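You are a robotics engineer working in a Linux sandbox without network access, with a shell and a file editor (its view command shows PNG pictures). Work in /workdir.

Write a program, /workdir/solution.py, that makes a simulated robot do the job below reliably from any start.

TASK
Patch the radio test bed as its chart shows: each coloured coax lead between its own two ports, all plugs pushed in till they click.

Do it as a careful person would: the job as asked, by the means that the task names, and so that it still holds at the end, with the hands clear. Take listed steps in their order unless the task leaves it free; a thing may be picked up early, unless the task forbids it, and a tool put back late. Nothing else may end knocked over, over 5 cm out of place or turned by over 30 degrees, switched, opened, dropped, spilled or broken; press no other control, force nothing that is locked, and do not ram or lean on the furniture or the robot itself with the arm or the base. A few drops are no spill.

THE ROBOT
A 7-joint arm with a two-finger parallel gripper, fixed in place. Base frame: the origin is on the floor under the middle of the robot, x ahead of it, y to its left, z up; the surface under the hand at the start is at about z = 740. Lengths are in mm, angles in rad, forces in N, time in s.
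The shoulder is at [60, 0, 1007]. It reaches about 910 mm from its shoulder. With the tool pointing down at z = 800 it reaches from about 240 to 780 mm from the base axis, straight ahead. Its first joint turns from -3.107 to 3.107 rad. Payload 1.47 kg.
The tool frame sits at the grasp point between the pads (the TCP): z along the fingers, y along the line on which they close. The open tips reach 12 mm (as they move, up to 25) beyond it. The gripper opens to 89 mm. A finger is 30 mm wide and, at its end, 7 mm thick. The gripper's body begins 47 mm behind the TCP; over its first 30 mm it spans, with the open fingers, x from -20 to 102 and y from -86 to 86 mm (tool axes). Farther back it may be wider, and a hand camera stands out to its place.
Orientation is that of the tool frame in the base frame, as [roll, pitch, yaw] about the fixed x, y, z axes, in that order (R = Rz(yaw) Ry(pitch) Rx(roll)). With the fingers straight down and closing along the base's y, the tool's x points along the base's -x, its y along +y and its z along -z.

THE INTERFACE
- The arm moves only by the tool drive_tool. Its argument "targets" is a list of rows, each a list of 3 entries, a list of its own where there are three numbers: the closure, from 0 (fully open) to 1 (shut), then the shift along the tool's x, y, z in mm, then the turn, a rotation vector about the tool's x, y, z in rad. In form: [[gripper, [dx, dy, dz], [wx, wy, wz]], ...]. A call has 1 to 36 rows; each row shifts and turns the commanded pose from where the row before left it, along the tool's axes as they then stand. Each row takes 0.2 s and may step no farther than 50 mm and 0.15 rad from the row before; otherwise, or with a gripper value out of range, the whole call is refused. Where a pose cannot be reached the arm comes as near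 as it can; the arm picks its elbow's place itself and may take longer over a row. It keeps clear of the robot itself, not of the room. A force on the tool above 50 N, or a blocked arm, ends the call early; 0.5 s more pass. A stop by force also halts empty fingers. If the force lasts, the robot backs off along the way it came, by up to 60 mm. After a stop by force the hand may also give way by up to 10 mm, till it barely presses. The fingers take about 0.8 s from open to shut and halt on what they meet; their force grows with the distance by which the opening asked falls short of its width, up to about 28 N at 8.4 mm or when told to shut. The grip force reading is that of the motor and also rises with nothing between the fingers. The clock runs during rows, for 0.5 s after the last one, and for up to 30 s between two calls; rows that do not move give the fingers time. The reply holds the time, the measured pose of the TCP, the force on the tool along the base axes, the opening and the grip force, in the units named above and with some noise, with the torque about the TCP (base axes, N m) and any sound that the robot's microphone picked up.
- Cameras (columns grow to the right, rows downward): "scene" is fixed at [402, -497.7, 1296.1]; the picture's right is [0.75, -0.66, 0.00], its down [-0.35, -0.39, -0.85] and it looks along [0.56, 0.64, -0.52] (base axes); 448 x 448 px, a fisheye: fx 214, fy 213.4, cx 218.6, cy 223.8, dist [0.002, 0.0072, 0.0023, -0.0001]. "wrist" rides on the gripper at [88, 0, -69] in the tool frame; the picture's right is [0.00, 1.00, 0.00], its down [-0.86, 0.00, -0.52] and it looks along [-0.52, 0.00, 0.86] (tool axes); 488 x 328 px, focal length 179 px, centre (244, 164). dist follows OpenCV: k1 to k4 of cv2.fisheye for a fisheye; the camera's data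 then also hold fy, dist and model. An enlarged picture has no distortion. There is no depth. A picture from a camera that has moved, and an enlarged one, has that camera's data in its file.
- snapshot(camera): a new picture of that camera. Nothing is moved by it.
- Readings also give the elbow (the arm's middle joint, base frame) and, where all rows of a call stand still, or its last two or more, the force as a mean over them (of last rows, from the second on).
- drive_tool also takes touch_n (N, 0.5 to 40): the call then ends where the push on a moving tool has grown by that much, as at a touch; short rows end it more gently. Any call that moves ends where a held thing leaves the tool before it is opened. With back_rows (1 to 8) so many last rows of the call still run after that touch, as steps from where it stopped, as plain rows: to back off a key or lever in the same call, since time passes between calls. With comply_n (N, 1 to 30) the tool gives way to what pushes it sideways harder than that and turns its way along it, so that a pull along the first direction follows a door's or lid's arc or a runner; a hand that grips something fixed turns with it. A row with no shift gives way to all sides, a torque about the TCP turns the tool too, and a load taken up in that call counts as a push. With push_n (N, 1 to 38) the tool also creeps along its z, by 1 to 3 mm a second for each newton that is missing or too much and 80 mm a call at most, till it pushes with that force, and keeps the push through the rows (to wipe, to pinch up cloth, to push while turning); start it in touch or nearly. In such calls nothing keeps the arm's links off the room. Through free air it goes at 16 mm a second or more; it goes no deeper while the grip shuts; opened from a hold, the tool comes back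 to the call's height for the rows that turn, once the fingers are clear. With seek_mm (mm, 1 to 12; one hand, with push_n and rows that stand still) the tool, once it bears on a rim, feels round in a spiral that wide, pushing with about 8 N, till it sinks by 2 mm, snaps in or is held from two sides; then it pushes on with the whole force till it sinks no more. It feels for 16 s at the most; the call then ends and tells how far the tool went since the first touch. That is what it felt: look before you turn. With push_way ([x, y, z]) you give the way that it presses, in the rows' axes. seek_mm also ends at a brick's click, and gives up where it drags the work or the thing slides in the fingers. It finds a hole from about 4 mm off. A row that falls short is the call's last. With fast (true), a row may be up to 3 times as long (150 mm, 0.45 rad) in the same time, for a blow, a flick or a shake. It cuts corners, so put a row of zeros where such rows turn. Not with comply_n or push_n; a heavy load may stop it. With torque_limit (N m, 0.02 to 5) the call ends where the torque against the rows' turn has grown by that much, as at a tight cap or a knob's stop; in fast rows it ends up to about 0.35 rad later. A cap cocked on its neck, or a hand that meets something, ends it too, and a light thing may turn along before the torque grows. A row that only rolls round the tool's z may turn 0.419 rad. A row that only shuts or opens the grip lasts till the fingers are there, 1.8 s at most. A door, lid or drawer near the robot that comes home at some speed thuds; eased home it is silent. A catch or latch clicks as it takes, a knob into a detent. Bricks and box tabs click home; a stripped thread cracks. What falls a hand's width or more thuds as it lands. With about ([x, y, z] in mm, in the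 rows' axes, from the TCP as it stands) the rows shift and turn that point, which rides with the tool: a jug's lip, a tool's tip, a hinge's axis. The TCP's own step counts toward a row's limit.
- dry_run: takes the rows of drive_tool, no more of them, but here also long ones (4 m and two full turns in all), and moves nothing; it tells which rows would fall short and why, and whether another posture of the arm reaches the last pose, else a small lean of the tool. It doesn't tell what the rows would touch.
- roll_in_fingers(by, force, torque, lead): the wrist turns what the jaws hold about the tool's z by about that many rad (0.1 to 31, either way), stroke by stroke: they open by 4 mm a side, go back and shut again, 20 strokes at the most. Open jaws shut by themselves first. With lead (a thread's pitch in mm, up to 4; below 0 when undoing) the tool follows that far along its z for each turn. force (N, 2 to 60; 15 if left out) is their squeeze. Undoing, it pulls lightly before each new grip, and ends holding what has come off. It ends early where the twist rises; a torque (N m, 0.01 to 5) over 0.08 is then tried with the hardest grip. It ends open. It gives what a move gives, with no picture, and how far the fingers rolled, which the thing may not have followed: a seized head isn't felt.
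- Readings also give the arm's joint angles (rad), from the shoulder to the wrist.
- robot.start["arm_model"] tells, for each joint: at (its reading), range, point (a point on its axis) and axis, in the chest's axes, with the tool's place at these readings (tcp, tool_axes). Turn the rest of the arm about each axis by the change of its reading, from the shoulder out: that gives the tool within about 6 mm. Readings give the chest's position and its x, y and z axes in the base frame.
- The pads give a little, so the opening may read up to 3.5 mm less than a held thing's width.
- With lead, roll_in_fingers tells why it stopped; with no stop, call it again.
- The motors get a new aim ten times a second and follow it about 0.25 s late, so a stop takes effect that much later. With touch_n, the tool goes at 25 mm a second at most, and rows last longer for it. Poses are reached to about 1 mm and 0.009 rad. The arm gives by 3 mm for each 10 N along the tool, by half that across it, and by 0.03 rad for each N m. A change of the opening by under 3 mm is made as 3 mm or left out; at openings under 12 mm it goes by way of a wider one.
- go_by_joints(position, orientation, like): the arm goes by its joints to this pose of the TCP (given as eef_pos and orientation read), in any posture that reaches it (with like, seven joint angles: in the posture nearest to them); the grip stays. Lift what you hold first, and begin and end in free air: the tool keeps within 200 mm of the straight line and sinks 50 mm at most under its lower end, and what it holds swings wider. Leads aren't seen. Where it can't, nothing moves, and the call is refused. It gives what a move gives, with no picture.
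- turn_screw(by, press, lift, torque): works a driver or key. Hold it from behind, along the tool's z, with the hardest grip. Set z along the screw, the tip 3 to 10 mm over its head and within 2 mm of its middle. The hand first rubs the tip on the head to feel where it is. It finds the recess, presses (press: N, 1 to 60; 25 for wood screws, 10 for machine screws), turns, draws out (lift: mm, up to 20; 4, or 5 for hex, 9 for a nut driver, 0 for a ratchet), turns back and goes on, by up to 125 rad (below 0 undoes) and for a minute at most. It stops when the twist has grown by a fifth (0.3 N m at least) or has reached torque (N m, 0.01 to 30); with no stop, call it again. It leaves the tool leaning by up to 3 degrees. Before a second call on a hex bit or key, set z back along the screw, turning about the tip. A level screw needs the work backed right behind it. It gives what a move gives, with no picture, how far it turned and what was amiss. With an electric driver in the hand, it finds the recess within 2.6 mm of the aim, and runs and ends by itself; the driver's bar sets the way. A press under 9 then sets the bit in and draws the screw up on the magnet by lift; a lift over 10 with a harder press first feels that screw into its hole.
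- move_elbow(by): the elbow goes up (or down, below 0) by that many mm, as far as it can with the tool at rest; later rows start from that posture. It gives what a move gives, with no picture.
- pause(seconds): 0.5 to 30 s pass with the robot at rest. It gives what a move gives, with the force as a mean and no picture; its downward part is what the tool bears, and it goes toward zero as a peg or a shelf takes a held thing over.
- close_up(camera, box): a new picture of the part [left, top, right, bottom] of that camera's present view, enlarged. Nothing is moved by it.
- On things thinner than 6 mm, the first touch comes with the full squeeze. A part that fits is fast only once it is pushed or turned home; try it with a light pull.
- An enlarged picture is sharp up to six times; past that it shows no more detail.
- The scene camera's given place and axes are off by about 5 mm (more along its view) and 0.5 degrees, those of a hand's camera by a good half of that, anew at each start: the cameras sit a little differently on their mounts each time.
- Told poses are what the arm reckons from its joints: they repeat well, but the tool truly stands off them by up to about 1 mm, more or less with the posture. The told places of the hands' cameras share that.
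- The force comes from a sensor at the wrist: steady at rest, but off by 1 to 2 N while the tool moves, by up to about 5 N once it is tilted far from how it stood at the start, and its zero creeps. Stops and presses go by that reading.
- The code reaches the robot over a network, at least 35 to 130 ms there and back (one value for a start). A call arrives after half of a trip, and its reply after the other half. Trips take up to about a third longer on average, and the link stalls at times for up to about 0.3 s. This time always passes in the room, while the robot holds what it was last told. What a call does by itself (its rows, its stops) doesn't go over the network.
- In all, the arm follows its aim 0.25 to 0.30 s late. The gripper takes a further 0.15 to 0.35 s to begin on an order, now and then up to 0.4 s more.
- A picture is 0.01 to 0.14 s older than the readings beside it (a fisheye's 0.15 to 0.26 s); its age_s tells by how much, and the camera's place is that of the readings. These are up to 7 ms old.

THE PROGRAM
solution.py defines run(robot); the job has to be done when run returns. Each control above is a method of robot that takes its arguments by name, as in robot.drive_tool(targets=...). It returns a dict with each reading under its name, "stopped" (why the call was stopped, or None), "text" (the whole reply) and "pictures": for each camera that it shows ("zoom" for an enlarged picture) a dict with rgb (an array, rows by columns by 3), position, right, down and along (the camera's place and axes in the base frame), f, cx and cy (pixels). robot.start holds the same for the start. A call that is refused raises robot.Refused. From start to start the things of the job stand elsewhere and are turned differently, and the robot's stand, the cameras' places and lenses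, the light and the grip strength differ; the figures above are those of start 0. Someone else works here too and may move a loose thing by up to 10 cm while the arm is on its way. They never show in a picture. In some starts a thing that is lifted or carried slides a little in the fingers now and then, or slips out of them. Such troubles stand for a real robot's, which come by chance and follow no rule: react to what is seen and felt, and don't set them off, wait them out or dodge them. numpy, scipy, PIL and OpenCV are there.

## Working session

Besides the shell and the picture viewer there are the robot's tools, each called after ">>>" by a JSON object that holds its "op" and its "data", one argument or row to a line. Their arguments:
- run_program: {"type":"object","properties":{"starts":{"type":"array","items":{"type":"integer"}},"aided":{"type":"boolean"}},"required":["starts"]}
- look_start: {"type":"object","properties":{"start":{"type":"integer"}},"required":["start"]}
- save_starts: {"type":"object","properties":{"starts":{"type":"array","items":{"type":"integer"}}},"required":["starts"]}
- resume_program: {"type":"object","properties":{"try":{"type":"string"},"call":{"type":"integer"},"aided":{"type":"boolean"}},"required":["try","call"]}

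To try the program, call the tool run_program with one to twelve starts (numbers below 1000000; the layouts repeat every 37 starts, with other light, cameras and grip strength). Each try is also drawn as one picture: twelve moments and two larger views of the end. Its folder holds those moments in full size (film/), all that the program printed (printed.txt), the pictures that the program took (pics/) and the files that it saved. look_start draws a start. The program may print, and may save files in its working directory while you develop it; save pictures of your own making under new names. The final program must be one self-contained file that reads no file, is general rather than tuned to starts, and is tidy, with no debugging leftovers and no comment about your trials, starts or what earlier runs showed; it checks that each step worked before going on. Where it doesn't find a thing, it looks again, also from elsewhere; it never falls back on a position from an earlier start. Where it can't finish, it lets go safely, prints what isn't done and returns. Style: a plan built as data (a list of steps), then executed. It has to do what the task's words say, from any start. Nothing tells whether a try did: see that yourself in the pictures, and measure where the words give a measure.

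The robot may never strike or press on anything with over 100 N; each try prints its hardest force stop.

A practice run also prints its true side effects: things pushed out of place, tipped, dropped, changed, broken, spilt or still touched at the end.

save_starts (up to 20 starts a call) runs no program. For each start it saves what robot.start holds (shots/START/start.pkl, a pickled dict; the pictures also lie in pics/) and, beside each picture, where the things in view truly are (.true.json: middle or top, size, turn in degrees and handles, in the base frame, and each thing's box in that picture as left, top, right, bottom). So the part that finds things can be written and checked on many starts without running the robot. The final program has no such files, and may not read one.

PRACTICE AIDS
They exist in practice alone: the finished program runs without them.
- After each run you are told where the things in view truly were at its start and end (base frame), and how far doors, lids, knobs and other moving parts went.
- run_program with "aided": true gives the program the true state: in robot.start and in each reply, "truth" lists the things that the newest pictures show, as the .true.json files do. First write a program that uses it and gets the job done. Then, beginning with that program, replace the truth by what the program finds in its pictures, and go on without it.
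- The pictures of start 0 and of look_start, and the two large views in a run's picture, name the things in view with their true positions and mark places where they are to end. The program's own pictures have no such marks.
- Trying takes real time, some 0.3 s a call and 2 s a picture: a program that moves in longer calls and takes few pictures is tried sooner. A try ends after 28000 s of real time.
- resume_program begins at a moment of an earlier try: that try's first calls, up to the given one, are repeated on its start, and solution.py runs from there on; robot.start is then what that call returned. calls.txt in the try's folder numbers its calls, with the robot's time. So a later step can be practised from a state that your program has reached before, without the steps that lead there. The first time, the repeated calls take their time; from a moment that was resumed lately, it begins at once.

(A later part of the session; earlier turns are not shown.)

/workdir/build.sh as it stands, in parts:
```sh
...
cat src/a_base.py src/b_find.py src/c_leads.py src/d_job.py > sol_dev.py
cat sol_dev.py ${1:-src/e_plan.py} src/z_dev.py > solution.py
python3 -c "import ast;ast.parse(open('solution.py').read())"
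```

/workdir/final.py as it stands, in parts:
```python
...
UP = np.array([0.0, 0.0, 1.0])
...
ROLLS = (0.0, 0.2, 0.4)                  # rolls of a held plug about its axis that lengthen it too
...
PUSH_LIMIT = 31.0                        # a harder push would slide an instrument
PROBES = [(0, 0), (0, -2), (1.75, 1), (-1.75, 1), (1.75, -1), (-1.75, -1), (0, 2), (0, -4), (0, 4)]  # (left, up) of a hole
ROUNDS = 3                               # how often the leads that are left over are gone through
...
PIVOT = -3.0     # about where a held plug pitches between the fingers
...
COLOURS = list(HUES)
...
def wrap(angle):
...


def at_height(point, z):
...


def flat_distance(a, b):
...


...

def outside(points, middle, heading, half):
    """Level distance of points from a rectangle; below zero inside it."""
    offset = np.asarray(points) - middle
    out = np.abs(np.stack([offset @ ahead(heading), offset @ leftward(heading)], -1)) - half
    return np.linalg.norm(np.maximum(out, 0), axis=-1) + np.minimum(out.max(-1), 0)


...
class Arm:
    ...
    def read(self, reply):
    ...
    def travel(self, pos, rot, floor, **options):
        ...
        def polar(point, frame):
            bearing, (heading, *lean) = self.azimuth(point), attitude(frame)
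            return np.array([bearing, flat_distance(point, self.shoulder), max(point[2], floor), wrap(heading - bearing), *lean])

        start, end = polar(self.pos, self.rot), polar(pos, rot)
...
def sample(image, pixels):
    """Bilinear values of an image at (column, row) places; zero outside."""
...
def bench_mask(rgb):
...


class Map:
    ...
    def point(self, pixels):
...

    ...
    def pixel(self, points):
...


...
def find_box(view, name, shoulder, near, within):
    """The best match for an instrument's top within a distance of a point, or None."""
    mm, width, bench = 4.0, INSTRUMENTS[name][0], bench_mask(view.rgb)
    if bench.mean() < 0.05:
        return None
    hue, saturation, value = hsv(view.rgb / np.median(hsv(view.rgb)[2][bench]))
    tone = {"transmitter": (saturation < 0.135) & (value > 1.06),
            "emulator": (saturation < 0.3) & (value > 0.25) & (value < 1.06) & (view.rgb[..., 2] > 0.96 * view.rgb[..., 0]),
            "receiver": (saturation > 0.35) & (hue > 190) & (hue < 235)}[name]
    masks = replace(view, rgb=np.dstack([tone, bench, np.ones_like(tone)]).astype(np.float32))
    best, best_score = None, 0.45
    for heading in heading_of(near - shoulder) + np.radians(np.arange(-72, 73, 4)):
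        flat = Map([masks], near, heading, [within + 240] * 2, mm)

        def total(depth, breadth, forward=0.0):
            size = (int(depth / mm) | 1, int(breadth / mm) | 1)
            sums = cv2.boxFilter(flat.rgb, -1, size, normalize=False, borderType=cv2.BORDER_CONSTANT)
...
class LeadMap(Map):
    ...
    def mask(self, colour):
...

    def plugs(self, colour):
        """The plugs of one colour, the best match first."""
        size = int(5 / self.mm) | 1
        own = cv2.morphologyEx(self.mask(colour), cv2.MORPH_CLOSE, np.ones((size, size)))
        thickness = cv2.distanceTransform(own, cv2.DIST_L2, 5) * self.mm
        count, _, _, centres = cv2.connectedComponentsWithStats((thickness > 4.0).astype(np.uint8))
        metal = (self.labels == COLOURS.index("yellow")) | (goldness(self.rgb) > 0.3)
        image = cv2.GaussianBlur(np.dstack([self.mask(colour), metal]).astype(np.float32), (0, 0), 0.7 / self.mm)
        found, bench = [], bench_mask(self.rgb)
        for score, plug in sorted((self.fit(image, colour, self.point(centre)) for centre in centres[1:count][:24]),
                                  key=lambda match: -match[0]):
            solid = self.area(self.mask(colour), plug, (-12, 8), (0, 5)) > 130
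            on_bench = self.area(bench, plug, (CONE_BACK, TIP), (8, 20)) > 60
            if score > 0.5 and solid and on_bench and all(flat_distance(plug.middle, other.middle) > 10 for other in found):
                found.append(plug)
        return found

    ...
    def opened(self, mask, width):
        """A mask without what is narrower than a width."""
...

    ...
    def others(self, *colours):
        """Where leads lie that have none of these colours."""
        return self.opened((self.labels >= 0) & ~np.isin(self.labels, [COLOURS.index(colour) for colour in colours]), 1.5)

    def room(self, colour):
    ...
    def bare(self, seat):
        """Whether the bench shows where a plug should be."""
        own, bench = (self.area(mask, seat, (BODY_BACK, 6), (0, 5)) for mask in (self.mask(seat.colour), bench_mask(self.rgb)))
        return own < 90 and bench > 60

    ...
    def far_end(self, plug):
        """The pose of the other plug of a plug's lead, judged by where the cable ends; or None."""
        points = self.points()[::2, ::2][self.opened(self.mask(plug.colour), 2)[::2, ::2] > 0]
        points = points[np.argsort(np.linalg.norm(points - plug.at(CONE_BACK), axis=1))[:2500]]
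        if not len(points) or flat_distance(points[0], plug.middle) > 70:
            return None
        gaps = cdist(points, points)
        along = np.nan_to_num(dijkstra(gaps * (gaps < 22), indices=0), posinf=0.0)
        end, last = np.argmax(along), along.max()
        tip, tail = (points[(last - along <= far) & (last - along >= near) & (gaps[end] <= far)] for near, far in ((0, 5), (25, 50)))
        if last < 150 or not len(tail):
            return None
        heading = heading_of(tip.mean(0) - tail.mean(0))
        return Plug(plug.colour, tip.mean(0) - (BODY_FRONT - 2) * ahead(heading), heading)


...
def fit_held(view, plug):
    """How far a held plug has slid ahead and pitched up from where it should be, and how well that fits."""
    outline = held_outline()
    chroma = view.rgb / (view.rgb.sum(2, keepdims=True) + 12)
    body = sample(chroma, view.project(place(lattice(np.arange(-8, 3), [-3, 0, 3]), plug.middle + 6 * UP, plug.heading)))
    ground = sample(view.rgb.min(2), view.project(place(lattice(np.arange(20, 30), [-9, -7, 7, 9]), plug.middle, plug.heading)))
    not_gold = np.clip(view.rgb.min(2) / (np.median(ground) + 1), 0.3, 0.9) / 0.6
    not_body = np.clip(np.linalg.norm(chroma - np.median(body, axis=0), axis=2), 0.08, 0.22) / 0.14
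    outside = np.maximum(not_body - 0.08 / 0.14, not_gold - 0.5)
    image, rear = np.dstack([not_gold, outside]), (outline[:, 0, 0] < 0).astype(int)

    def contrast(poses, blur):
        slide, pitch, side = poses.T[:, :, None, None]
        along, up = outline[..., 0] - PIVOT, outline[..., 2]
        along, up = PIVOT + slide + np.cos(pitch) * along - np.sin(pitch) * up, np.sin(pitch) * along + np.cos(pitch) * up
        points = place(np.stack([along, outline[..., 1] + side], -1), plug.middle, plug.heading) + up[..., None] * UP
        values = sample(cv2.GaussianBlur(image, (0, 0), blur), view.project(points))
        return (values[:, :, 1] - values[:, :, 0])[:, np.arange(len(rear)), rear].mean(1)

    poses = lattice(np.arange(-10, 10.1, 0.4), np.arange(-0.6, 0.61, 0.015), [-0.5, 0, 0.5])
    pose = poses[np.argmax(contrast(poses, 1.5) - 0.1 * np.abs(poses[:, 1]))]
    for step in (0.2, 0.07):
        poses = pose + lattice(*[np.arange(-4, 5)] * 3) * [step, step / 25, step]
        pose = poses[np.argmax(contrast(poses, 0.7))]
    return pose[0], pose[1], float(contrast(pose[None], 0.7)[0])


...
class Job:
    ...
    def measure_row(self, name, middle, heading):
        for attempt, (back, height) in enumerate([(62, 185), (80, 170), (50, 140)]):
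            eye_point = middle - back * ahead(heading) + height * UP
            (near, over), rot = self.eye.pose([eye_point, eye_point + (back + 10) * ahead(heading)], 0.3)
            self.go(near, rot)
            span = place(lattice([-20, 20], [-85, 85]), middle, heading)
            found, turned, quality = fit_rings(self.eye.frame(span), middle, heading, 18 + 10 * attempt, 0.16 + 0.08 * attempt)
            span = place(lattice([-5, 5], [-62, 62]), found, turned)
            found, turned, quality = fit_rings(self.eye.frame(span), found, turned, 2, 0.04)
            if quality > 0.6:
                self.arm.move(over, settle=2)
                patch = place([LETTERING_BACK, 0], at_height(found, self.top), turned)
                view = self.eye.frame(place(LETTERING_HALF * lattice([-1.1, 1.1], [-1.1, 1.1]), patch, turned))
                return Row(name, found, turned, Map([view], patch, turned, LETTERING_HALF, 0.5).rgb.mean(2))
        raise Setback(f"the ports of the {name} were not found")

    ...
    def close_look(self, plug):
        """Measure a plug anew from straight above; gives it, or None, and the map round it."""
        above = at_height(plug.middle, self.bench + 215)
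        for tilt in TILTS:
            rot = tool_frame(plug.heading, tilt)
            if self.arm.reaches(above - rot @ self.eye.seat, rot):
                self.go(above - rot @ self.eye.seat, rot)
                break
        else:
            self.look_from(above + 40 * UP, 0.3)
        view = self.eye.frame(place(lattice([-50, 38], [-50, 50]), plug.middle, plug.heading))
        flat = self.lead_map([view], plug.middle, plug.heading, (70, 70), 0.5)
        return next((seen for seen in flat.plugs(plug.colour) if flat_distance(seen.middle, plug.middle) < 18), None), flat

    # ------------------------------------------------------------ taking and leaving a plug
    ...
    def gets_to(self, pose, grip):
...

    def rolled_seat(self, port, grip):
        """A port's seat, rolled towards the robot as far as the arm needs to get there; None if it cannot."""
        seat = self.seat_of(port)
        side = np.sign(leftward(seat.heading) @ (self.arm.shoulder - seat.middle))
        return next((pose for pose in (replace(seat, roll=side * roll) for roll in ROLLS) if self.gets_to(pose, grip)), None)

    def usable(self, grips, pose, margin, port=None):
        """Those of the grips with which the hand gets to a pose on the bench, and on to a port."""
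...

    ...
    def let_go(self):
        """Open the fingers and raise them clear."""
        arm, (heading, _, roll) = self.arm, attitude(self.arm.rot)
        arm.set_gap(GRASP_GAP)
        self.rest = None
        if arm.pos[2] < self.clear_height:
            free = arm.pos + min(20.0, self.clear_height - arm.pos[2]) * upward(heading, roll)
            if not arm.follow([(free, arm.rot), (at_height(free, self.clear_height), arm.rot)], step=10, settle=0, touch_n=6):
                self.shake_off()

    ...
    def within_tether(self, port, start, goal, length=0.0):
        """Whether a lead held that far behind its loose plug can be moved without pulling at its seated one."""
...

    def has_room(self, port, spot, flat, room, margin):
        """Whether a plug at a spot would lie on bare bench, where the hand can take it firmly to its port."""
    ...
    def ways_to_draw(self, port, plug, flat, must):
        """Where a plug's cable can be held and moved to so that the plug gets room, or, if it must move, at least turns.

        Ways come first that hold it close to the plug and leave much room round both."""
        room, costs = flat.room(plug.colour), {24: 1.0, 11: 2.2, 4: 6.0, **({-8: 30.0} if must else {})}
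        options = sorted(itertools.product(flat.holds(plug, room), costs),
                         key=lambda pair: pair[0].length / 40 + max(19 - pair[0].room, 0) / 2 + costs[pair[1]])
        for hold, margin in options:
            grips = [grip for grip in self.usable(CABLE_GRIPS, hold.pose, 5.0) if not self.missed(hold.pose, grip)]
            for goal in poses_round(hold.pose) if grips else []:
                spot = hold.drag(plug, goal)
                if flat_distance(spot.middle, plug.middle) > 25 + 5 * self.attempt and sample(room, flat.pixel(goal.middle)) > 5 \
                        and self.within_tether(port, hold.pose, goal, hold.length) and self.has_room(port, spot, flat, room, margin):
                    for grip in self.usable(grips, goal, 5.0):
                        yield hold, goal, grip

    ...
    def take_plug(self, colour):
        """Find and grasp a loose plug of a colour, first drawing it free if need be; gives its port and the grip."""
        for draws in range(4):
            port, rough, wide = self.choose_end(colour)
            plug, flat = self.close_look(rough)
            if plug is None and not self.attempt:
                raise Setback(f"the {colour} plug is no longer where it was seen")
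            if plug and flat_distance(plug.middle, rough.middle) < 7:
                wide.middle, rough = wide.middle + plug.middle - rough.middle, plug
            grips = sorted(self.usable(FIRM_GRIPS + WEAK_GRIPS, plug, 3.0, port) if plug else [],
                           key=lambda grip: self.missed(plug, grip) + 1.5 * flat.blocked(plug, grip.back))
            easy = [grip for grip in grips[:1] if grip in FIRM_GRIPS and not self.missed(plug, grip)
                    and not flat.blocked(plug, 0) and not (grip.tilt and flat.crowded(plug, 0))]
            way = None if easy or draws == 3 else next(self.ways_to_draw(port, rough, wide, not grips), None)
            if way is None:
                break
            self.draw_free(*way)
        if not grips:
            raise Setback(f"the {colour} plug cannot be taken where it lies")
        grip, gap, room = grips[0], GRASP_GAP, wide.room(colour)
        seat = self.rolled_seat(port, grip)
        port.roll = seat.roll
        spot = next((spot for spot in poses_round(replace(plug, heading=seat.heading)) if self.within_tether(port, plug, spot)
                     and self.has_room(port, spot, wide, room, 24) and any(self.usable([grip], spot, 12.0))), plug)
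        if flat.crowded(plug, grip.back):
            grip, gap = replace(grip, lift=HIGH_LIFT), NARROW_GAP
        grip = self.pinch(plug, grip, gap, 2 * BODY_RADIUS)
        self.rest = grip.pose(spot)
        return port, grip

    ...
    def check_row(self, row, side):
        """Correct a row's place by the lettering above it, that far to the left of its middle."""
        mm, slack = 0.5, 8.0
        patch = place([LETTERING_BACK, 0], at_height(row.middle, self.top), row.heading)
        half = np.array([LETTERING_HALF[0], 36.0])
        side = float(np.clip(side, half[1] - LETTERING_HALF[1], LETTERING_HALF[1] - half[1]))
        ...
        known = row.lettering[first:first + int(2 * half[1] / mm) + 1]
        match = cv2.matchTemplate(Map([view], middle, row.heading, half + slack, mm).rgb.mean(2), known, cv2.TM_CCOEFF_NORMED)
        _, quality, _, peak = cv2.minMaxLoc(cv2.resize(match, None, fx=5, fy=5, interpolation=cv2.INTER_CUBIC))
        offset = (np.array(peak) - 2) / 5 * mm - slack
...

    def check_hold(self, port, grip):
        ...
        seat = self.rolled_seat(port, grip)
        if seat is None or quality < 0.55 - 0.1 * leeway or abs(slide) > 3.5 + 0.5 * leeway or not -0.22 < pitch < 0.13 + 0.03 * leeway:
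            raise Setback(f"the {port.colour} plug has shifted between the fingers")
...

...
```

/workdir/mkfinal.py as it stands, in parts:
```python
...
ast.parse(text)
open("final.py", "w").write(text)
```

```bash
cd /workdir && cat > wrap.py <<'EOF'
import ast
text = before = open("final.py").read()
def sub(old, new):
    global text
    assert text.count(old) == 1, old
    text = text.replace(old, new)
sub("PROBES = [(0, 0), (0, -2), (1.75, 1), (-1.75, 1), (1.75, -1), (-1.75, -1), (0, 2), (0, -4), (0, 4)]  # (left, up) of a hole",
    "PROBES = [(0, 0), (0, -2), (1.75, 1), (-1.75, 1),  # where a hole is tried: (left, up) of its measured place\n"
    "          (1.75, -1), (-1.75, -1), (0, 2), (0, -4), (0, 4)]")
sub("flat_distance(point, self.shoulder), max(point[2], floor), wrap(heading - bearing), *lean])",
    "flat_distance(point, self.shoulder), max(point[2], floor),\n                             wrap(heading - bearing), *lean])")
sub("(value < 1.06) & (view.rgb[..., 2] > 0.96 * view.rgb[..., 0]),",
    "(value < 1.06)\n                        & (view.rgb[..., 2] > 0.96 * view.rgb[..., 0]),")
sub("if score > 0.5 and solid and on_bench and all(flat_distance(plug.middle, other.middle) > 10 for other in found):",
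    "if (score > 0.5 and solid and on_bench\n                    and all(flat_distance(plug.middle, other.middle) > 10 for other in found)):")
sub("return self.opened((self.labels >= 0) & ~np.isin(self.labels, [COLOURS.index(colour) for colour in colours]), 1.5)",
    "return self.opened((self.labels >= 0)\n                           & ~np.isin(self.labels, [COLOURS.index(colour) for colour in colours]), 1.5)")
sub("(0, 5)) for mask in (self.mask(seat.colour), bench_mask(self.rgb)))",
    "(0, 5))\n                      for mask in (self.mask(seat.colour), bench_mask(self.rgb)))")
sub("(gaps[end] <= far)] for near, far in ((0, 5), (25, 50)))",
    "(gaps[end] <= far)]\n                     for near, far in ((0, 5), (25, 50)))")
sub("[-3, 0, 3]), plug.middle + 6 * UP, plug.heading)))",
    "[-3, 0, 3]),\n                                             plug.middle + 6 * UP, plug.heading)))")
sub("[-9, -7, 7, 9]), plug.middle, plug.heading)))",
    "[-9, -7, 7, 9]),\n                                                        plug.middle, plug.heading)))")
sub("along, up = PIVOT + slide + np.cos(pitch) * along - np.sin(pitch) * up, np.sin(pitch) * along + np.cos(pitch) * up",
    "along, up = (PIVOT + slide + np.cos(pitch) * along - np.sin(pitch) * up,\n                     np.sin(pitch) * along + np.cos(pitch) * up)")
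sub("middle, heading, 18 + 10 * attempt, 0.16 + 0.08 * attempt)",
    "middle, heading,\n                                               18 + 10 * attempt, 0.16 + 0.08 * attempt)")
sub("return next((seen for seen in flat.plugs(plug.colour) if flat_distance(seen.middle, plug.middle) < 18), None), flat",
    "return next((seen for seen in flat.plugs(plug.colour)\n                     if flat_distance(seen.middle, plug.middle) < 18), None), flat")
sub("for roll in ROLLS) if self.gets_to(pose, grip)), None)",
    "for roll in ROLLS)\n                     if self.gets_to(pose, grip)), None)")
sub("(at_height(free, self.clear_height), arm.rot)], step=10, settle=0, touch_n=6):",
    "(at_height(free, self.clear_height), arm.rot)],\n                              step=10, settle=0, touch_n=6):")
sub("""                if flat_distance(spot.middle, plug.middle) > 25 + 5 * self.attempt and sample(room, flat.pixel(goal.middle)) > 5 \\
                        and self.within_tether(port, hold.pose, goal, hold.length) and self.has_room(port, spot, flat, room, margin):
""", """                if (flat_distance(spot.middle, plug.middle) > 25 + 5 * self.attempt
                        and sample(room, flat.pixel(goal.middle)) > 5
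                        and self.within_tether(port, hold.pose, goal, hold.length)
                        and self.has_room(port, spot, flat, room, margin)):
""")
sub("""heading=seat.heading)) if self.within_tether(port, plug, spot)
                     and self.has_room(port, spot, wide, room, 24) and any(self.usable([grip], spot, 12.0))), plug)""",
    """heading=seat.heading))
                     if self.within_tether(port, plug, spot) and self.has_room(port, spot, wide, room, 24)
                     and any(self.usable([grip], spot, 12.0))), plug)""")
sub("half + slack, mm).rgb.mean(2), known, cv2.TM_CCOEFF_NORMED)",
    "half + slack, mm).rgb.mean(2),\n                                  known, cv2.TM_CCOEFF_NORMED)")
sub("if seat is None or quality < 0.55 - 0.1 * leeway or abs(slide) > 3.5 + 0.5 * leeway or not -0.22 < pitch < 0.13 + 0.03 * leeway:",
    "if (seat is None or quality < 0.55 - 0.1 * leeway or abs(slide) > 3.5 + 0.5 * leeway\n                or not -0.22 < pitch < 0.13 + 0.03 * leeway):")
assert ast.dump(ast.parse(text)) == ast.dump(ast.parse(before))
sub("Where a plug's cable can be held and moved to so that the plug gets room, or, if it must move, at least turns.",
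    "Where a plug's cable can be held and moved to so that the plug gets room or, if it must move, turns.")
open("solution.py", "w").write(text)
EOF
python3 wrap.py && awk 'length>120' solution.py | wc -l && grep -n "open(\|pickle\|truth\|note\|print(" solution.py; tail -55 solution.py; md5sum solution.py; cp solution.py final_v1.py
```

```text
0
1467:        print(f"Stopped: {setback}.")
1469:    print(f"Not done: {', '.join(left)}." if left else "All leads are plugged in as the chart shows.")
# ---------------------------------------------------------------- the plan

@dataclass
class Step:
    """One of the job's actions with its arguments. The plan goes on without a step that is not vital."""
    action: str
    arguments: tuple = ()
    vital: bool = True
    tries: int = 3
    failures: int = 0


def survey_plan():
    return [Step("find_instruments"), Step("gauge_bench"),
            *[Step("measure_ports", (name,)) for name in INSTRUMENTS], Step("read_chart")]


def patch_plan(colours):
    return [Step("connect", (colour,), vital=False, tries=6) for colour in colours]


def inspection_plan():
    return [Step("inspect", (index,), vital=False) for index in range(len(ROW_OWNERS))]


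def execute(job, plan):
    """Run the steps; one that fails is tried again, and after three failures behind the next one."""
    while plan:
        step = plan.pop(0)
        job.attempt = step.failures
        try:
            getattr(job, step.action)(*step.arguments)
        except Setback:
            job.put_back()
            step.failures += 1
            if step.failures < step.tries:
                plan.insert(step.failures // 3, step)
            elif step.vital:
                raise


def run(robot):
    job = Job(robot)
    try:
        execute(job, survey_plan())
        for _ in range(ROUNDS):
            if job.empty_ports():
                execute(job, [Step("order_leads")])
                execute(job, patch_plan(job.order))
                execute(job, inspection_plan())
        execute(job, [Step("park")])
    except Setback as setback:
        print(f"Stopped: {setback}.")
    left = [f"the {port.colour} plug into {port.name}" for port in job.empty_ports()] if job.ports else ["all leads"]
    print(f"Not done: {', '.join(left)}." if left else "All leads are plugged in as the chart shows.")
6d70f1ae642081f74e396059b9c8cfe6  solution.py
```

>>> {"op": "run_program", "data": {
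  "starts": [24,25,26,27,28,29,30,31,32,33,34,35]
}}

```text
start 24: the program ran to its end; ended at 768 s after 524 calls; force stops 0; side effects: none; picture: runs/028_start24/film.png
truly, at the start (base frame, mm): red coax lead middle [231.0, 554.0, 743.0]; red coax plug middle [166.0, 719.0, 746.0], turned -6.0 degrees; red coax plug middle [389.0, 477.0, 746.0], turned -86.0 degrees; yellow coax lead middle [141.0, 386.0, 741.0]; yellow coax plug middle [58.0, 543.0, 746.0], turned 0.0 degrees; yellow coax plug middle [307.0, 323.0, 746.0], turned -82.0 degrees; blue coax lead middle [145.0, 613.0, 745.0]; blue coax plug middle [51.0, 755.0, 746.0], turned 1.0 degrees; blue coax plug middle [313.0, 596.0, 746.0], turned -62.0 degrees; green coax lead middle [436.0, 301.0, 743.0]; green coax plug middle [316.0, 433.0, 746.0], turned 15.0 degrees; green coax plug middle [612.0, 280.0, 746.0], turned -67.0 degrees; orange coax lead middle [597.0, 187.0, 749.0]; orange coax plug middle [501.0, 335.0, 746.0], turned 4.0 degrees; orange coax plug middle [767.0, 137.0, 746.0], turned -78.0 degrees; purple coax lead middle [450.0, 221.0, 744.0]
truly, at the end (base frame, mm): red coax lead middle [215.0, 602.0, 766.0]; red coax plug middle [179.0, 746.0, 780.0], turned -47.0 degrees; red coax plug middle [366.0, 565.0, 779.0], turned -50.0 degrees; yellow coax lead middle [204.0, 588.0, 764.0]; yellow coax plug middle [209.0, 713.0, 780.0], turned -48.0 degrees; yellow coax plug middle [336.0, 597.0, 779.0], turned -46.0 degrees; blue coax lead middle [256.0, 544.0, 759.0]; blue coax plug middle [239.0, 679.0, 779.0], turned -47.0 degrees; blue coax plug middle [399.0, 533.0, 780.0], turned -46.0 degrees; green coax lead middle [497.0, 344.0, 765.0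]; green coax plug middle [451.0, 478.0, 780.0], turned -44.0 degrees; green coax plug middle [651.0, 327.0, 780.0], turned -45.0 degrees; orange coax lead middle [526.0, 310.0, 765.0]; orange coax plug middle [482.0, 445.0, 779.0], turned -43.0 degrees; orange coax plug middle [682.0, 295.0, 779.0], turned -47.0 degrees; purple coax lead middle [500.0, 311.0, 764.0]
All leads are plugged in as the chart shows.

start 25: the program ran to its end; ended at 807 s after 551 calls; force stops 0; side effects: none; picture: runs/028_start25/film.png
truly, at the start (base frame, mm): red coax lead middle [240.0, 411.0, 743.0]; red coax plug middle [178.0, 578.0, 746.0], turned -8.0 degrees; red coax plug middle [395.0, 326.0, 746.0], turned -90.0 degrees; yellow coax lead middle [110.0, 316.0, 743.0]; yellow coax plug middle [76.0, 490.0, 746.0], turned -17.0 degrees; yellow coax plug middle [250.0, 207.0, 746.0], turned -99.0 degrees; blue coax lead middle [219.0, 333.0, 743.0]; blue coax plug middle [189.0, 507.0, 747.0], turned -19.0 degrees; blue coax plug middle [357.0, 220.0, 746.0], turned -101.0 degrees; green coax lead middle [596.0, 45.0, 743.0]; green coax plug middle [490.0, 186.0, 746.0], turned 8.0 degrees; green coax plug middle [770.0, 7.0, 746.0], turned -74.0 degrees; orange coax lead middle [465.0, -8.0, 743.0]; orange coax plug middle [386.0, 151.0, 746.0], turned -2.0 degrees; orange coax plug middle [629.0, -75.0, 746.0], turned -84.0 degrees; purple coax lead middle [508.0, 49.0, 743.0]
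truly, at the end (base frame, mm): red coax lead middle [260.0, 415.0, 762.0]; red coax plug middle [231.0, 560.0, 780.0], turned -42.0 degrees; red coax plug middle [408.0, 384.0, 779.0], turned -53.0 degrees; yellow coax lead middle [252.0, 405.0, 762.0]; yellow coax plug middle [264.0, 530.0, 780.0], turned -42.0 degrees; yellow coax plug middle [380.0, 419.0, 780.0], turned -52.0 degrees; blue coax lead middle [299.0, 361.0, 760.0]; blue coax plug middle [297.0, 500.0, 779.0], turned -42.0 degrees; blue coax plug middle [436.0, 348.0, 779.0], turned -51.0 degrees; green coax lead middle [515.0, 146.0, 765.0]; green coax plug middle [484.0, 290.0, 780.0], turned -51.0 degrees; green coax plug middle [664.0, 102.0, 779.0], turned -53.0 degrees; orange coax lead middle [545.0, 110.0, 771.0]; orange coax plug middle [512.0, 254.0, 780.0], turned -50.0 degrees; orange coax plug middle [695.0, 68.0, 780.0], turned -50.0 degrees; purple coax lead middle [512.0, 112.0, 760.0]
All leads are plugged in as the chart shows.

start 26: the program ran to its end; ended at 826 s after 572 calls; force stops 0; side effects: none; picture: runs/028_start26/film.png
truly, at the start (base frame, mm): red coax lead middle [299.0, 447.0, 743.0]; red coax plug middle [215.0, 603.0, 746.0], turned 0.0 degrees; red coax plug middle [466.0, 386.0, 746.0], turned -82.0 degrees; yellow coax lead middle [163.0, 337.0, 743.0]; yellow coax plug middle [77.0, 492.0, 746.0], turned 0.0 degrees; yellow coax plug middle [330.0, 276.0, 746.0], turned -82.0 degrees; blue coax lead middle [207.0, 449.0, 744.0]; blue coax plug middle [96.0, 587.0, 746.0], turned 10.0 degrees; blue coax plug middle [381.0, 417.0, 747.0], turned -72.0 degrees; green coax lead middle [612.0, 130.0, 743.0]; green coax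 plug middle [558.0, 299.0, 746.0], turned -11.0 degrees; orange coax lead middle [457.0, 49.0, 743.0]; orange coax plug middle [399.0, 216.0, 746.0], turned -9.0 degrees; orange coax plug middle [611.0, -40.0, 746.0], turned -91.0 degrees; purple coax lead middle [493.0, 143.0, 743.0]; purple coax plug middle [405.0, 297.0, 746.0], turned 1.0 degrees
truly, at the end (base frame, mm): red coax lead middle [307.0, 459.0, 764.0]; red coax plug middle [275.0, 600.0, 779.0], turned -46.0 degrees; red coax plug middle [456.0, 433.0, 779.0], turned -47.0 degrees; yellow coax lead middle [297.0, 447.0, 762.0]; yellow coax plug middle [305.0, 568.0, 780.0], turned -47.0 degrees; yellow coax plug middle [426.0, 465.0, 780.0], turned -46.0 degrees; blue coax lead middle [348.0, 404.0, 759.0]; blue coax plug middle [336.0, 535.0, 780.0], turned -47.0 degrees; blue coax plug middle [489.0, 401.0, 779.0], turned -45.0 degrees; green coax lead middle [570.0, 192.0, 765.0]; green coax plug middle [542.0, 347.0, 780.0], turned -44.0 degrees; green coax plug middle [705.0, 141.0, 780.0], turned -42.0 degrees; orange coax lead middle [603.0, 159.0, 772.0]; orange coax plug middle [573.0, 315.0, 780.0], turned -44.0 degrees; orange coax plug middle [740.0, 112.0, 780.0], turned -40.0 degrees; purple coax lead middle [565.0, 160.0, 760.0]
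All leads are plugged in as the chart shows.

start 27: the program ran to its end; ended at 681 s after 457 calls; force stops 0; side effects: none; picture: runs/028_start27/film.png
truly, at the start (base frame, mm): red coax lead middle [296.0, 473.0, 743.0]; red coax plug middle [223.0, 634.0, 746.0], turned -4.0 degrees; red coax plug middle [458.0, 400.0, 746.0], turned -86.0 degrees; yellow coax lead middle [191.0, 388.0, 743.0]; yellow coax plug middle [131.0, 555.0, 746.0], turned -9.0 degrees; yellow coax plug middle [346.0, 302.0, 746.0], turned -91.0 degrees; blue coax lead middle [249.0, 432.0, 743.0]; blue coax plug middle [180.0, 595.0, 746.0], turned -6.0 degrees; blue coax plug middle [408.0, 354.0, 746.0], turned -88.0 degrees; green coax lead middle [591.0, 197.0, 743.0]; green coax plug middle [531.0, 364.0, 746.0], turned -9.0 degrees; green coax plug middle [745.0, 110.0, 746.0], turned -91.0 degrees; orange coax lead middle [484.0, 60.0, 743.0]; orange coax plug middle [414.0, 223.0, 746.0], turned -5.0 degrees; orange coax plug middle [643.0, -18.0, 746.0], turned -87.0 degrees; purple coax lead middle [544.0, 110.0, 743.0]
truly, at the end (base frame, mm): red coax lead middle [325.0, 484.0, 762.0]; red coax plug middle [280.0, 630.0, 779.0], turned -35.0 degrees; red coax plug middle [474.0, 459.0, 779.0], turned -45.0 degrees; yellow coax lead middle [316.0, 473.0, 761.0]; yellow coax plug middle [315.0, 603.0, 780.0], turned -37.0 degrees; yellow coax plug middle [442.0, 490.0, 779.0], turned -42.0 degrees; blue coax lead middle [370.0, 435.0, 762.0]; blue coax plug middle [351.0, 576.0, 780.0], turned -37.0 degrees; blue coax plug middle [508.0, 429.0, 780.0], turned -43.0 degrees; green coax lead middle [585.0, 232.0, 762.0]; green coax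 plug middle [563.0, 378.0, 780.0], turned -42.0 degrees; green coax plug middle [734.0, 195.0, 780.0], turned -59.0 degrees; orange coax lead middle [612.0, 197.0, 767.0]; orange coax plug middle [596.0, 347.0, 780.0], turned -43.0 degrees; orange coax plug middle [757.0, 156.0, 780.0], turned -58.0 degrees; purple coax lead middle [593.0, 208.0, 761.0]
All leads are plugged in as the chart shows.

start 28: the program ran to its end; ended at 773 s after 539 calls; force stops 0; side effects: none; picture: runs/028_start28/film.png
truly, at the start (base frame, mm): red coax lead middle [190.0, 508.0, 744.0]; red coax plug middle [117.0, 670.0, 746.0], turned -4.0 degrees; red coax plug middle [352.0, 435.0, 746.0], turned -86.0 degrees; yellow coax lead middle [126.0, 553.0, 743.0]; yellow coax plug middle [285.0, 474.0, 746.0], turned -89.0 degrees; blue coax lead middle [224.0, 481.0, 745.0]; blue coax plug middle [173.0, 654.0, 746.0], turned -9.0 degrees; blue coax plug middle [368.0, 374.0, 746.0], turned -99.0 degrees; green coax lead middle [591.0, 166.0, 743.0]; green coax plug middle [480.0, 304.0, 746.0], turned 10.0 degrees; green coax plug middle [766.0, 134.0, 746.0], turned -72.0 degrees; orange coax lead middle [374.0, 81.0, 741.0]; orange coax plug middle [291.0, 237.0, 746.0], turned 0.0 degrees; orange coax plug middle [540.0, 18.0, 746.0], turned -82.0 degrees; purple coax lead middle [477.0, 115.0, 743.0]; purple coax plug middle [393.0, 272.0, 746.0], turned 0.0 degrees
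truly, at the end (base frame, mm): red coax lead middle [219.0, 503.0, 768.0]; red coax plug middle [179.0, 653.0, 779.0], turned -39.0 degrees; red coax plug middle [364.0, 470.0, 780.0], turned -42.0 degrees; yellow coax lead middle [205.0, 492.0, 761.0]; yellow coax plug middle [211.0, 624.0, 780.0], turned -44.0 degrees; yellow coax plug middle [330.0, 497.0, 779.0], turned -40.0 degrees; blue coax lead middle [261.0, 452.0, 766.0]; blue coax plug middle [245.0, 593.0, 780.0], turned -43.0 degrees; blue coax plug middle [399.0, 440.0, 780.0], turned -41.0 degrees; green coax lead middle [484.0, 245.0, 762.0]; green coax plug middle [456.0, 390.0, 779.0], turned -40.0 degrees; green coax plug middle [632.0, 216.0, 779.0], turned -52.0 degrees; orange coax lead middle [514.0, 213.0, 768.0]; orange coax plug middle [490.0, 362.0, 780.0], turned -40.0 degrees; orange coax plug middle [660.0, 181.0, 780.0], turned -51.0 degrees; purple coax lead middle [492.0, 222.0, 761.0]
All leads are plugged in as the chart shows.

start 29: the program ran to its end; ended at 692 s after 465 calls; force stops 0; side effects: none; picture: runs/028_start29/film.png
truly, at the start (base frame, mm): red coax lead middle [238.0, 483.0, 743.0]; red coax plug middle [160.0, 642.0, 746.0], turned -3.0 degrees; red coax plug middle [401.0, 413.0, 746.0], turned -84.0 degrees; yellow coax lead middle [161.0, 341.0, 743.0]; yellow coax plug middle [88.0, 503.0, 746.0], turned -4.0 degrees; yellow coax plug middle [322.0, 267.0, 746.0], turned -86.0 degrees; blue coax lead middle [271.0, 388.0, 744.0]; blue coax plug middle [243.0, 560.0, 747.0], turned -22.0 degrees; blue coax plug middle [411.0, 279.0, 746.0], turned -100.0 degrees; green coax lead middle [624.0, 79.0, 743.0]; green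 coax plug middle [543.0, 236.0, 746.0], turned -1.0 degrees; orange coax lead middle [445.0, 50.0, 743.0]; orange coax plug middle [371.0, 211.0, 746.0], turned -4.0 degrees; orange coax plug middle [606.0, -23.0, 746.0], turned -86.0 degrees; purple coax lead middle [528.0, 58.0, 743.0]; purple coax plug middle [463.0, 219.0, 746.0], turned -6.0 degrees
truly, at the end (base frame, mm): red coax lead middle [306.0, 479.0, 763.0]; red coax plug middle [275.0, 621.0, 780.0], turned -47.0 degrees; red coax plug middle [458.0, 445.0, 779.0], turned -53.0 degrees; yellow coax lead middle [296.0, 468.0, 762.0]; yellow coax plug middle [304.0, 588.0, 779.0], turned -48.0 degrees; yellow coax plug middle [430.0, 479.0, 780.0], turned -51.0 degrees; blue coax lead middle [344.0, 421.0, 760.0]; blue coax plug middle [334.0, 554.0, 780.0], turned -48.0 degrees; blue coax plug middle [486.0, 409.0, 779.0], turned -51.0 degrees; green coax lead middle [558.0, 197.0, 766.0]; green coax plug middle [534.0, 350.0, 779.0], turned -49.0 degrees; green coax plug middle [697.0, 141.0, 780.0], turned -49.0 degrees; orange coax lead middle [588.0, 163.0, 773.0]; orange coax plug middle [563.0, 316.0, 780.0], turned -50.0 degrees; orange coax plug middle [728.0, 107.0, 780.0], turned -47.0 degrees; purple coax lead middle [547.0, 171.0, 761.0]
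All leads are plugged in as the chart shows.

start 30: the program ran to its end; ended at 988 s after 680 calls; force stops 0; side effects: none; picture: runs/028_start30/film.png
truly, at the start (base frame, mm): red coax lead middle [150.0, 511.0, 744.0]; red coax plug middle [107.0, 673.0, 746.0], turned -21.0 degrees; red coax plug middle [306.0, 436.0, 746.0], turned -87.0 degrees; yellow coax lead middle [173.0, 456.0, 745.0]; yellow coax plug middle [142.0, 625.0, 747.0], turned -22.0 degrees; yellow coax plug middle [320.0, 366.0, 746.0], turned -90.0 degrees; blue coax lead middle [116.0, 568.0, 743.0]; blue coax plug middle [64.0, 735.0, 746.0], turned -16.0 degrees; blue coax plug middle [266.0, 467.0, 746.0], turned -100.0 degrees; green coax lead middle [549.0, 130.0, 743.0]; green coax plug middle [459.0, 282.0, 746.0], turned 2.0 degrees; green coax plug middle [717.0, 74.0, 746.0], turned -80.0 degrees; orange coax lead middle [323.0, 97.0, 743.0]; orange coax plug middle [277.0, 269.0, 746.0], turned -14.0 degrees; orange coax plug middle [470.0, -2.0, 746.0], turned -96.0 degrees; purple coax lead middle [438.0, 119.0, 743.0]
truly, at the end (base frame, mm): red coax lead middle [187.0, 482.0, 764.0]; red coax plug middle [147.0, 630.0, 779.0], turned -47.0 degrees; red coax plug middle [333.0, 450.0, 779.0], turned -47.0 degrees; yellow coax lead middle [186.0, 463.0, 763.0]; yellow coax plug middle [176.0, 597.0, 780.0], turned -49.0 degrees; yellow coax plug middle [302.0, 478.0, 779.0], turned -40.0 degrees; blue coax lead middle [219.0, 443.0, 766.0]; blue coax plug middle [205.0, 563.0, 780.0], turned -50.0 degrees; blue coax plug middle [367.0, 419.0, 780.0], turned -44.0 degrees; green coax lead middle [447.0, 229.0, 760.0]; green coax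 plug middle [422.0, 367.0, 779.0], turned -43.0 degrees; green coax plug middle [599.0, 205.0, 779.0], turned -59.0 degrees; orange coax lead middle [472.0, 195.0, 767.0]; orange coax plug middle [455.0, 336.0, 780.0], turned -43.0 degrees; orange coax plug middle [622.0, 167.0, 780.0], turned -59.0 degrees; purple coax lead middle [458.0, 205.0, 761.0]
All leads are plugged in as the chart shows.

start 31: the program ran to its end; ended at 790 s after 567 calls; force stops 0; side effects: none; picture: runs/028_start31/film.png
truly, at the start (base frame, mm): red coax lead middle [416.0, 234.0, 743.0]; red coax plug middle [492.0, 395.0, 746.0], turned -53.0 degrees; red coax plug middle [464.0, 63.0, 746.0], turned -136.0 degrees; yellow coax lead middle [268.0, 223.0, 743.0]; yellow coax plug middle [333.0, 58.0, 746.0], turned -130.0 degrees; blue coax lead middle [430.0, 327.0, 745.0]; blue coax plug middle [513.0, 483.0, 746.0], turned -57.0 degrees; blue coax plug middle [472.0, 155.0, 746.0], turned -138.0 degrees; green coax lead middle [421.0, -302.0, 743.0]; green coax plug middle [435.0, -126.0, 746.0], turned -33.0 degrees; green coax plug middle [526.0, -445.0, 746.0], turned -115.0 degrees; orange coax lead middle [213.0, -154.0, 738.0]; orange coax plug middle [272.0, 13.0, 746.0], turned -48.0 degrees; orange coax plug middle [275.0, -319.0, 746.0], turned -130.0 degrees; purple coax lead middle [335.0, -285.0, 743.0]; purple coax plug middle [360.0, -109.0, 746.0], turned -36.0 degrees
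truly, at the end (base frame, mm): red coax lead middle [429.0, 215.0, 765.0]; red coax plug middle [516.0, 340.0, 780.0], turned -94.0 degrees; red coax plug middle [497.0, 82.0, 780.0], turned -91.0 degrees; yellow coax lead middle [408.0, 216.0, 762.0]; yellow coax plug middle [511.0, 296.0, 780.0], turned -95.0 degrees; yellow coax plug middle [496.0, 127.0, 780.0], turned -89.0 degrees; blue coax lead middle [413.0, 148.0, 761.0]; blue coax plug middle [508.0, 250.0, 779.0], turned -94.0 degrees; blue coax plug middle [496.0, 37.0, 779.0], turned -91.0 degrees; green coax lead middle [415.0, -159.0, 761.0]; green coax plug middle [497.0, -39.0, 779.0], turned -88.0 degrees; green coax plug middle [498.0, -285.0, 779.0], turned -96.0 degrees; orange coax lead middle [412.0, -204.0, 768.0]; orange coax plug middle [498.0, -83.0, 780.0], turned -89.0 degrees; orange coax plug middle [494.0, -330.0, 779.0], turned -95.0 degrees; purple coax lead middle [399.0, -183.0, 760.0]
All leads are plugged in as the chart shows.

start 32: the program ran to its end; ended at 775 s after 529 calls; force stops 0; side effects: none; picture: runs/028_start32/film.png
truly, at the start (base frame, mm): red coax lead middle [295.0, 330.0, 747.0]; red coax plug middle [276.0, 506.0, 746.0], turned -23.0 degrees; red coax plug middle [423.0, 209.0, 746.0], turned -105.0 degrees; yellow coax lead middle [220.0, 347.0, 743.0]; yellow coax plug middle [185.0, 521.0, 746.0], turned -17.0 degrees; yellow coax plug middle [360.0, 239.0, 746.0], turned -99.0 degrees; blue coax lead middle [351.0, 457.0, 743.0]; blue coax plug middle [287.0, 622.0, 746.0], turned -7.0 degrees; blue coax plug middle [507.0, 374.0, 746.0], turned -89.0 degrees; green coax lead middle [540.0, 148.0, 743.0];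 green coax plug middle [474.0, 312.0, 746.0], turned -7.0 degrees; orange coax lead middle [572.0, 3.0, 743.0]; orange coax plug middle [473.0, 151.0, 746.0], turned 5.0 degrees; orange coax plug middle [743.0, -44.0, 746.0], turned -77.0 degrees; purple coax lead middle [720.0, 79.0, 743.0]; purple coax plug middle [633.0, 231.0, 746.0], turned 0.0 degrees
truly, at the end (base frame, mm): red coax lead middle [363.0, 473.0, 768.0]; red coax plug middle [342.0, 624.0, 780.0], turned -50.0 degrees; red coax plug middle [504.0, 424.0, 779.0], turned -49.0 degrees; yellow coax lead middle [348.0, 460.0, 768.0]; yellow coax plug middle [370.0, 589.0, 780.0], turned -50.0 degrees; yellow coax plug middle [474.0, 457.0, 780.0], turned -47.0 degrees; blue coax lead middle [400.0, 415.0, 760.0]; blue coax plug middle [399.0, 554.0, 780.0], turned -50.0 degrees; blue coax plug middle [536.0, 391.0, 780.0], turned -47.0 degrees; green coax lead middle [621.0, 185.0, 769.0]; green coax plug middle [588.0, 336.0, 779.0], turned -44.0 degrees; green coax plug middle [764.0, 144.0, 780.0], turned -42.0 degrees; orange coax lead middle [652.0, 154.0, 771.0]; orange coax plug middle [618.0, 303.0, 780.0], turned -46.0 degrees; orange coax plug middle [796.0, 114.0, 780.0], turned -43.0 degrees; purple coax lead middle [620.0, 156.0, 758.0]
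All leads are plugged in as the chart shows.

start 33: the program ran to its end; ended at 693 s after 455 calls; force stops 0; side effects: none; picture: runs/028_start33/film.png
truly, at the start (base frame, mm): red coax lead middle [283.0, 537.0, 743.0]; red coax plug middle [231.0, 706.0, 746.0], turned -11.0 degrees; red coax plug middle [434.0, 443.0, 746.0], turned -93.0 degrees; yellow coax lead middle [215.0, 361.0, 743.0]; yellow coax plug middle [145.0, 524.0, 746.0], turned -5.0 degrees; yellow coax plug middle [375.0, 285.0, 746.0], turned -87.0 degrees; blue coax lead middle [252.0, 434.0, 743.0]; blue coax plug middle [187.0, 599.0, 746.0], turned -7.0 degrees; blue coax plug middle [409.0, 352.0, 746.0], turned -89.0 degrees; green coax lead middle [511.0, 196.0, 743.0]; green coax plug middle [481.0, 368.0, 746.0], turned -20.0 degrees; orange coax lead middle [651.0, 97.0, 747.0]; orange coax plug middle [579.0, 259.0, 746.0], turned -5.0 degrees; purple coax lead middle [569.0, 119.0, 744.0]; purple coax plug middle [495.0, 279.0, 746.0], turned -4.0 degrees
truly, at the end (base frame, mm): red coax lead middle [327.0, 494.0, 763.0]; red coax plug middle [311.0, 645.0, 779.0], turned -45.0 degrees; red coax plug middle [464.0, 451.0, 780.0], turned -46.0 degrees; yellow coax lead middle [314.0, 483.0, 762.0]; yellow coax plug middle [341.0, 613.0, 780.0], turned -47.0 degrees; yellow coax plug middle [432.0, 482.0, 780.0], turned -45.0 degrees; blue coax lead middle [365.0, 439.0, 763.0]; blue coax plug middle [372.0, 580.0, 780.0], turned -47.0 degrees; blue coax plug middle [495.0, 418.0, 780.0], turned -45.0 degrees; green coax lead middle [572.0, 220.0, 768.0]; green coax plug middle [549.0, 364.0, 780.0], turned -44.0 degrees; green coax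 plug middle [718.0, 193.0, 780.0], turned -50.0 degrees; orange coax lead middle [601.0, 188.0, 762.0]; orange coax plug middle [581.0, 333.0, 779.0], turned -44.0 degrees; orange coax plug middle [747.0, 159.0, 779.0], turned -50.0 degrees; purple coax lead middle [578.0, 194.0, 761.0]
All leads are plugged in as the chart shows.

start 34: the program ran to its end; ended at 938 s after 715 calls; force stops 0; side effects: none; picture: runs/028_start34/film.png
truly, at the start (base frame, mm): red coax lead middle [442.0, 247.0, 745.0]; red coax plug middle [526.0, 402.0, 746.0], turned -56.0 degrees; red coax plug middle [484.0, 75.0, 746.0], turned -138.0 degrees; yellow coax lead middle [245.0, 171.0, 743.0]; yellow coax plug middle [330.0, 327.0, 746.0], turned -57.0 degrees; yellow coax plug middle [284.0, -2.0, 746.0], turned -139.0 degrees; blue coax lead middle [435.0, 144.0, 743.0]; blue coax plug middle [516.0, 302.0, 746.0], turned -53.0 degrees; blue coax plug middle [478.0, -26.0, 746.0], turned -137.0 degrees; green coax lead middle [446.0, -328.0, 743.0]; green coax plug middle [470.0, -159.0, 746.0], turned -38.0 degrees; green coax plug middle [534.0, -485.0, 746.0], turned -120.0 degrees; orange coax lead middle [251.0, -262.0, 743.0]; orange coax plug middle [328.0, -102.0, 747.0], turned -54.0 degrees; orange coax plug middle [298.0, -433.0, 746.0], turned -136.0 degrees; purple coax lead middle [328.0, -209.0, 743.0]
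truly, at the end (base frame, mm): red coax lead middle [447.0, 164.0, 761.0]; red coax plug middle [541.0, 287.0, 779.0], turned -84.0 degrees; red coax plug middle [520.0, 39.0, 780.0], turned -94.0 degrees; yellow coax lead middle [436.0, 167.0, 760.0]; yellow coax plug middle [545.0, 243.0, 780.0], turned -85.0 degrees; yellow coax plug middle [521.0, 84.0, 780.0], turned -93.0 degrees; blue coax lead middle [443.0, 100.0, 760.0]; blue coax plug middle [550.0, 198.0, 780.0], turned -85.0 degrees; blue coax plug middle [517.0, -6.0, 779.0], turned -93.0 degrees; green coax lead middle [445.0, -200.0, 765.0]; green coax plug middle [513.0, -81.0, 780.0], turned -92.0 degrees; green coax plug middle [530.0, -336.0, 779.0], turned -97.0 degrees; orange coax lead middle [439.0, -251.0, 765.0]; orange coax plug middle [511.0, -126.0, 780.0], turned -93.0 degrees; orange coax plug middle [526.0, -381.0, 780.0], turned -96.0 degrees; purple coax lead middle [421.0, -231.0, 762.0]
All leads are plugged in as the chart shows.

start 35: the program ran to its end; ended at 782 s after 528 calls; force stops 0; side effects: none; picture: runs/028_start35/film.png
truly, at the start (base frame, mm): red coax lead middle [289.0, 450.0, 743.0]; red coax plug middle [234.0, 618.0, 746.0], turned -11.0 degrees; red coax plug middle [441.0, 359.0, 746.0], turned -92.0 degrees; yellow coax lead middle [134.0, 397.0, 743.0]; yellow coax plug middle [90.0, 569.0, 746.0], turned -14.0 degrees; yellow coax plug middle [280.0, 296.0, 746.0], turned -96.0 degrees; blue coax lead middle [242.0, 472.0, 745.0]; blue coax plug middle [146.0, 623.0, 746.0], turned 7.0 degrees; blue coax plug middle [410.0, 418.0, 746.0], turned -76.0 degrees; green coax lead middle [645.0, 96.0, 743.0]; green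 coax plug middle [544.0, 242.0, 746.0], turned 6.0 degrees; orange coax lead middle [503.0, 16.0, 743.0]; orange coax plug middle [425.0, 175.0, 746.0], turned -3.0 degrees; purple coax lead middle [513.0, 150.0, 744.0]; purple coax plug middle [409.0, 293.0, 746.0], turned 8.0 degrees
truly, at the end (base frame, mm): red coax lead middle [312.0, 453.0, 761.0]; red coax plug middle [296.0, 606.0, 779.0], turned -41.0 degrees; red coax plug middle [447.0, 412.0, 779.0], turned -46.0 degrees; yellow coax lead middle [300.0, 445.0, 761.0]; yellow coax plug middle [329.0, 577.0, 780.0], turned -43.0 degrees; yellow coax plug middle [415.0, 444.0, 780.0], turned -45.0 degrees; blue coax lead middle [352.0, 402.0, 763.0]; blue coax plug middle [362.0, 546.0, 779.0], turned -42.0 degrees; blue coax plug middle [479.0, 380.0, 779.0], turned -45.0 degrees; green coax lead middle [563.0, 179.0, 768.0]; green coax plug middle [533.0, 327.0, 780.0], turned -44.0 degrees; green coax plug middle [709.0, 143.0, 780.0], turned -48.0 degrees; orange coax lead middle [594.0, 146.0, 770.0]; orange coax plug middle [564.0, 295.0, 780.0], turned -44.0 degrees; orange coax plug middle [740.0, 111.0, 780.0], turned -47.0 degrees; purple coax lead middle [565.0, 150.0, 759.0]
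All leads are plugged in as the chart shows.
```

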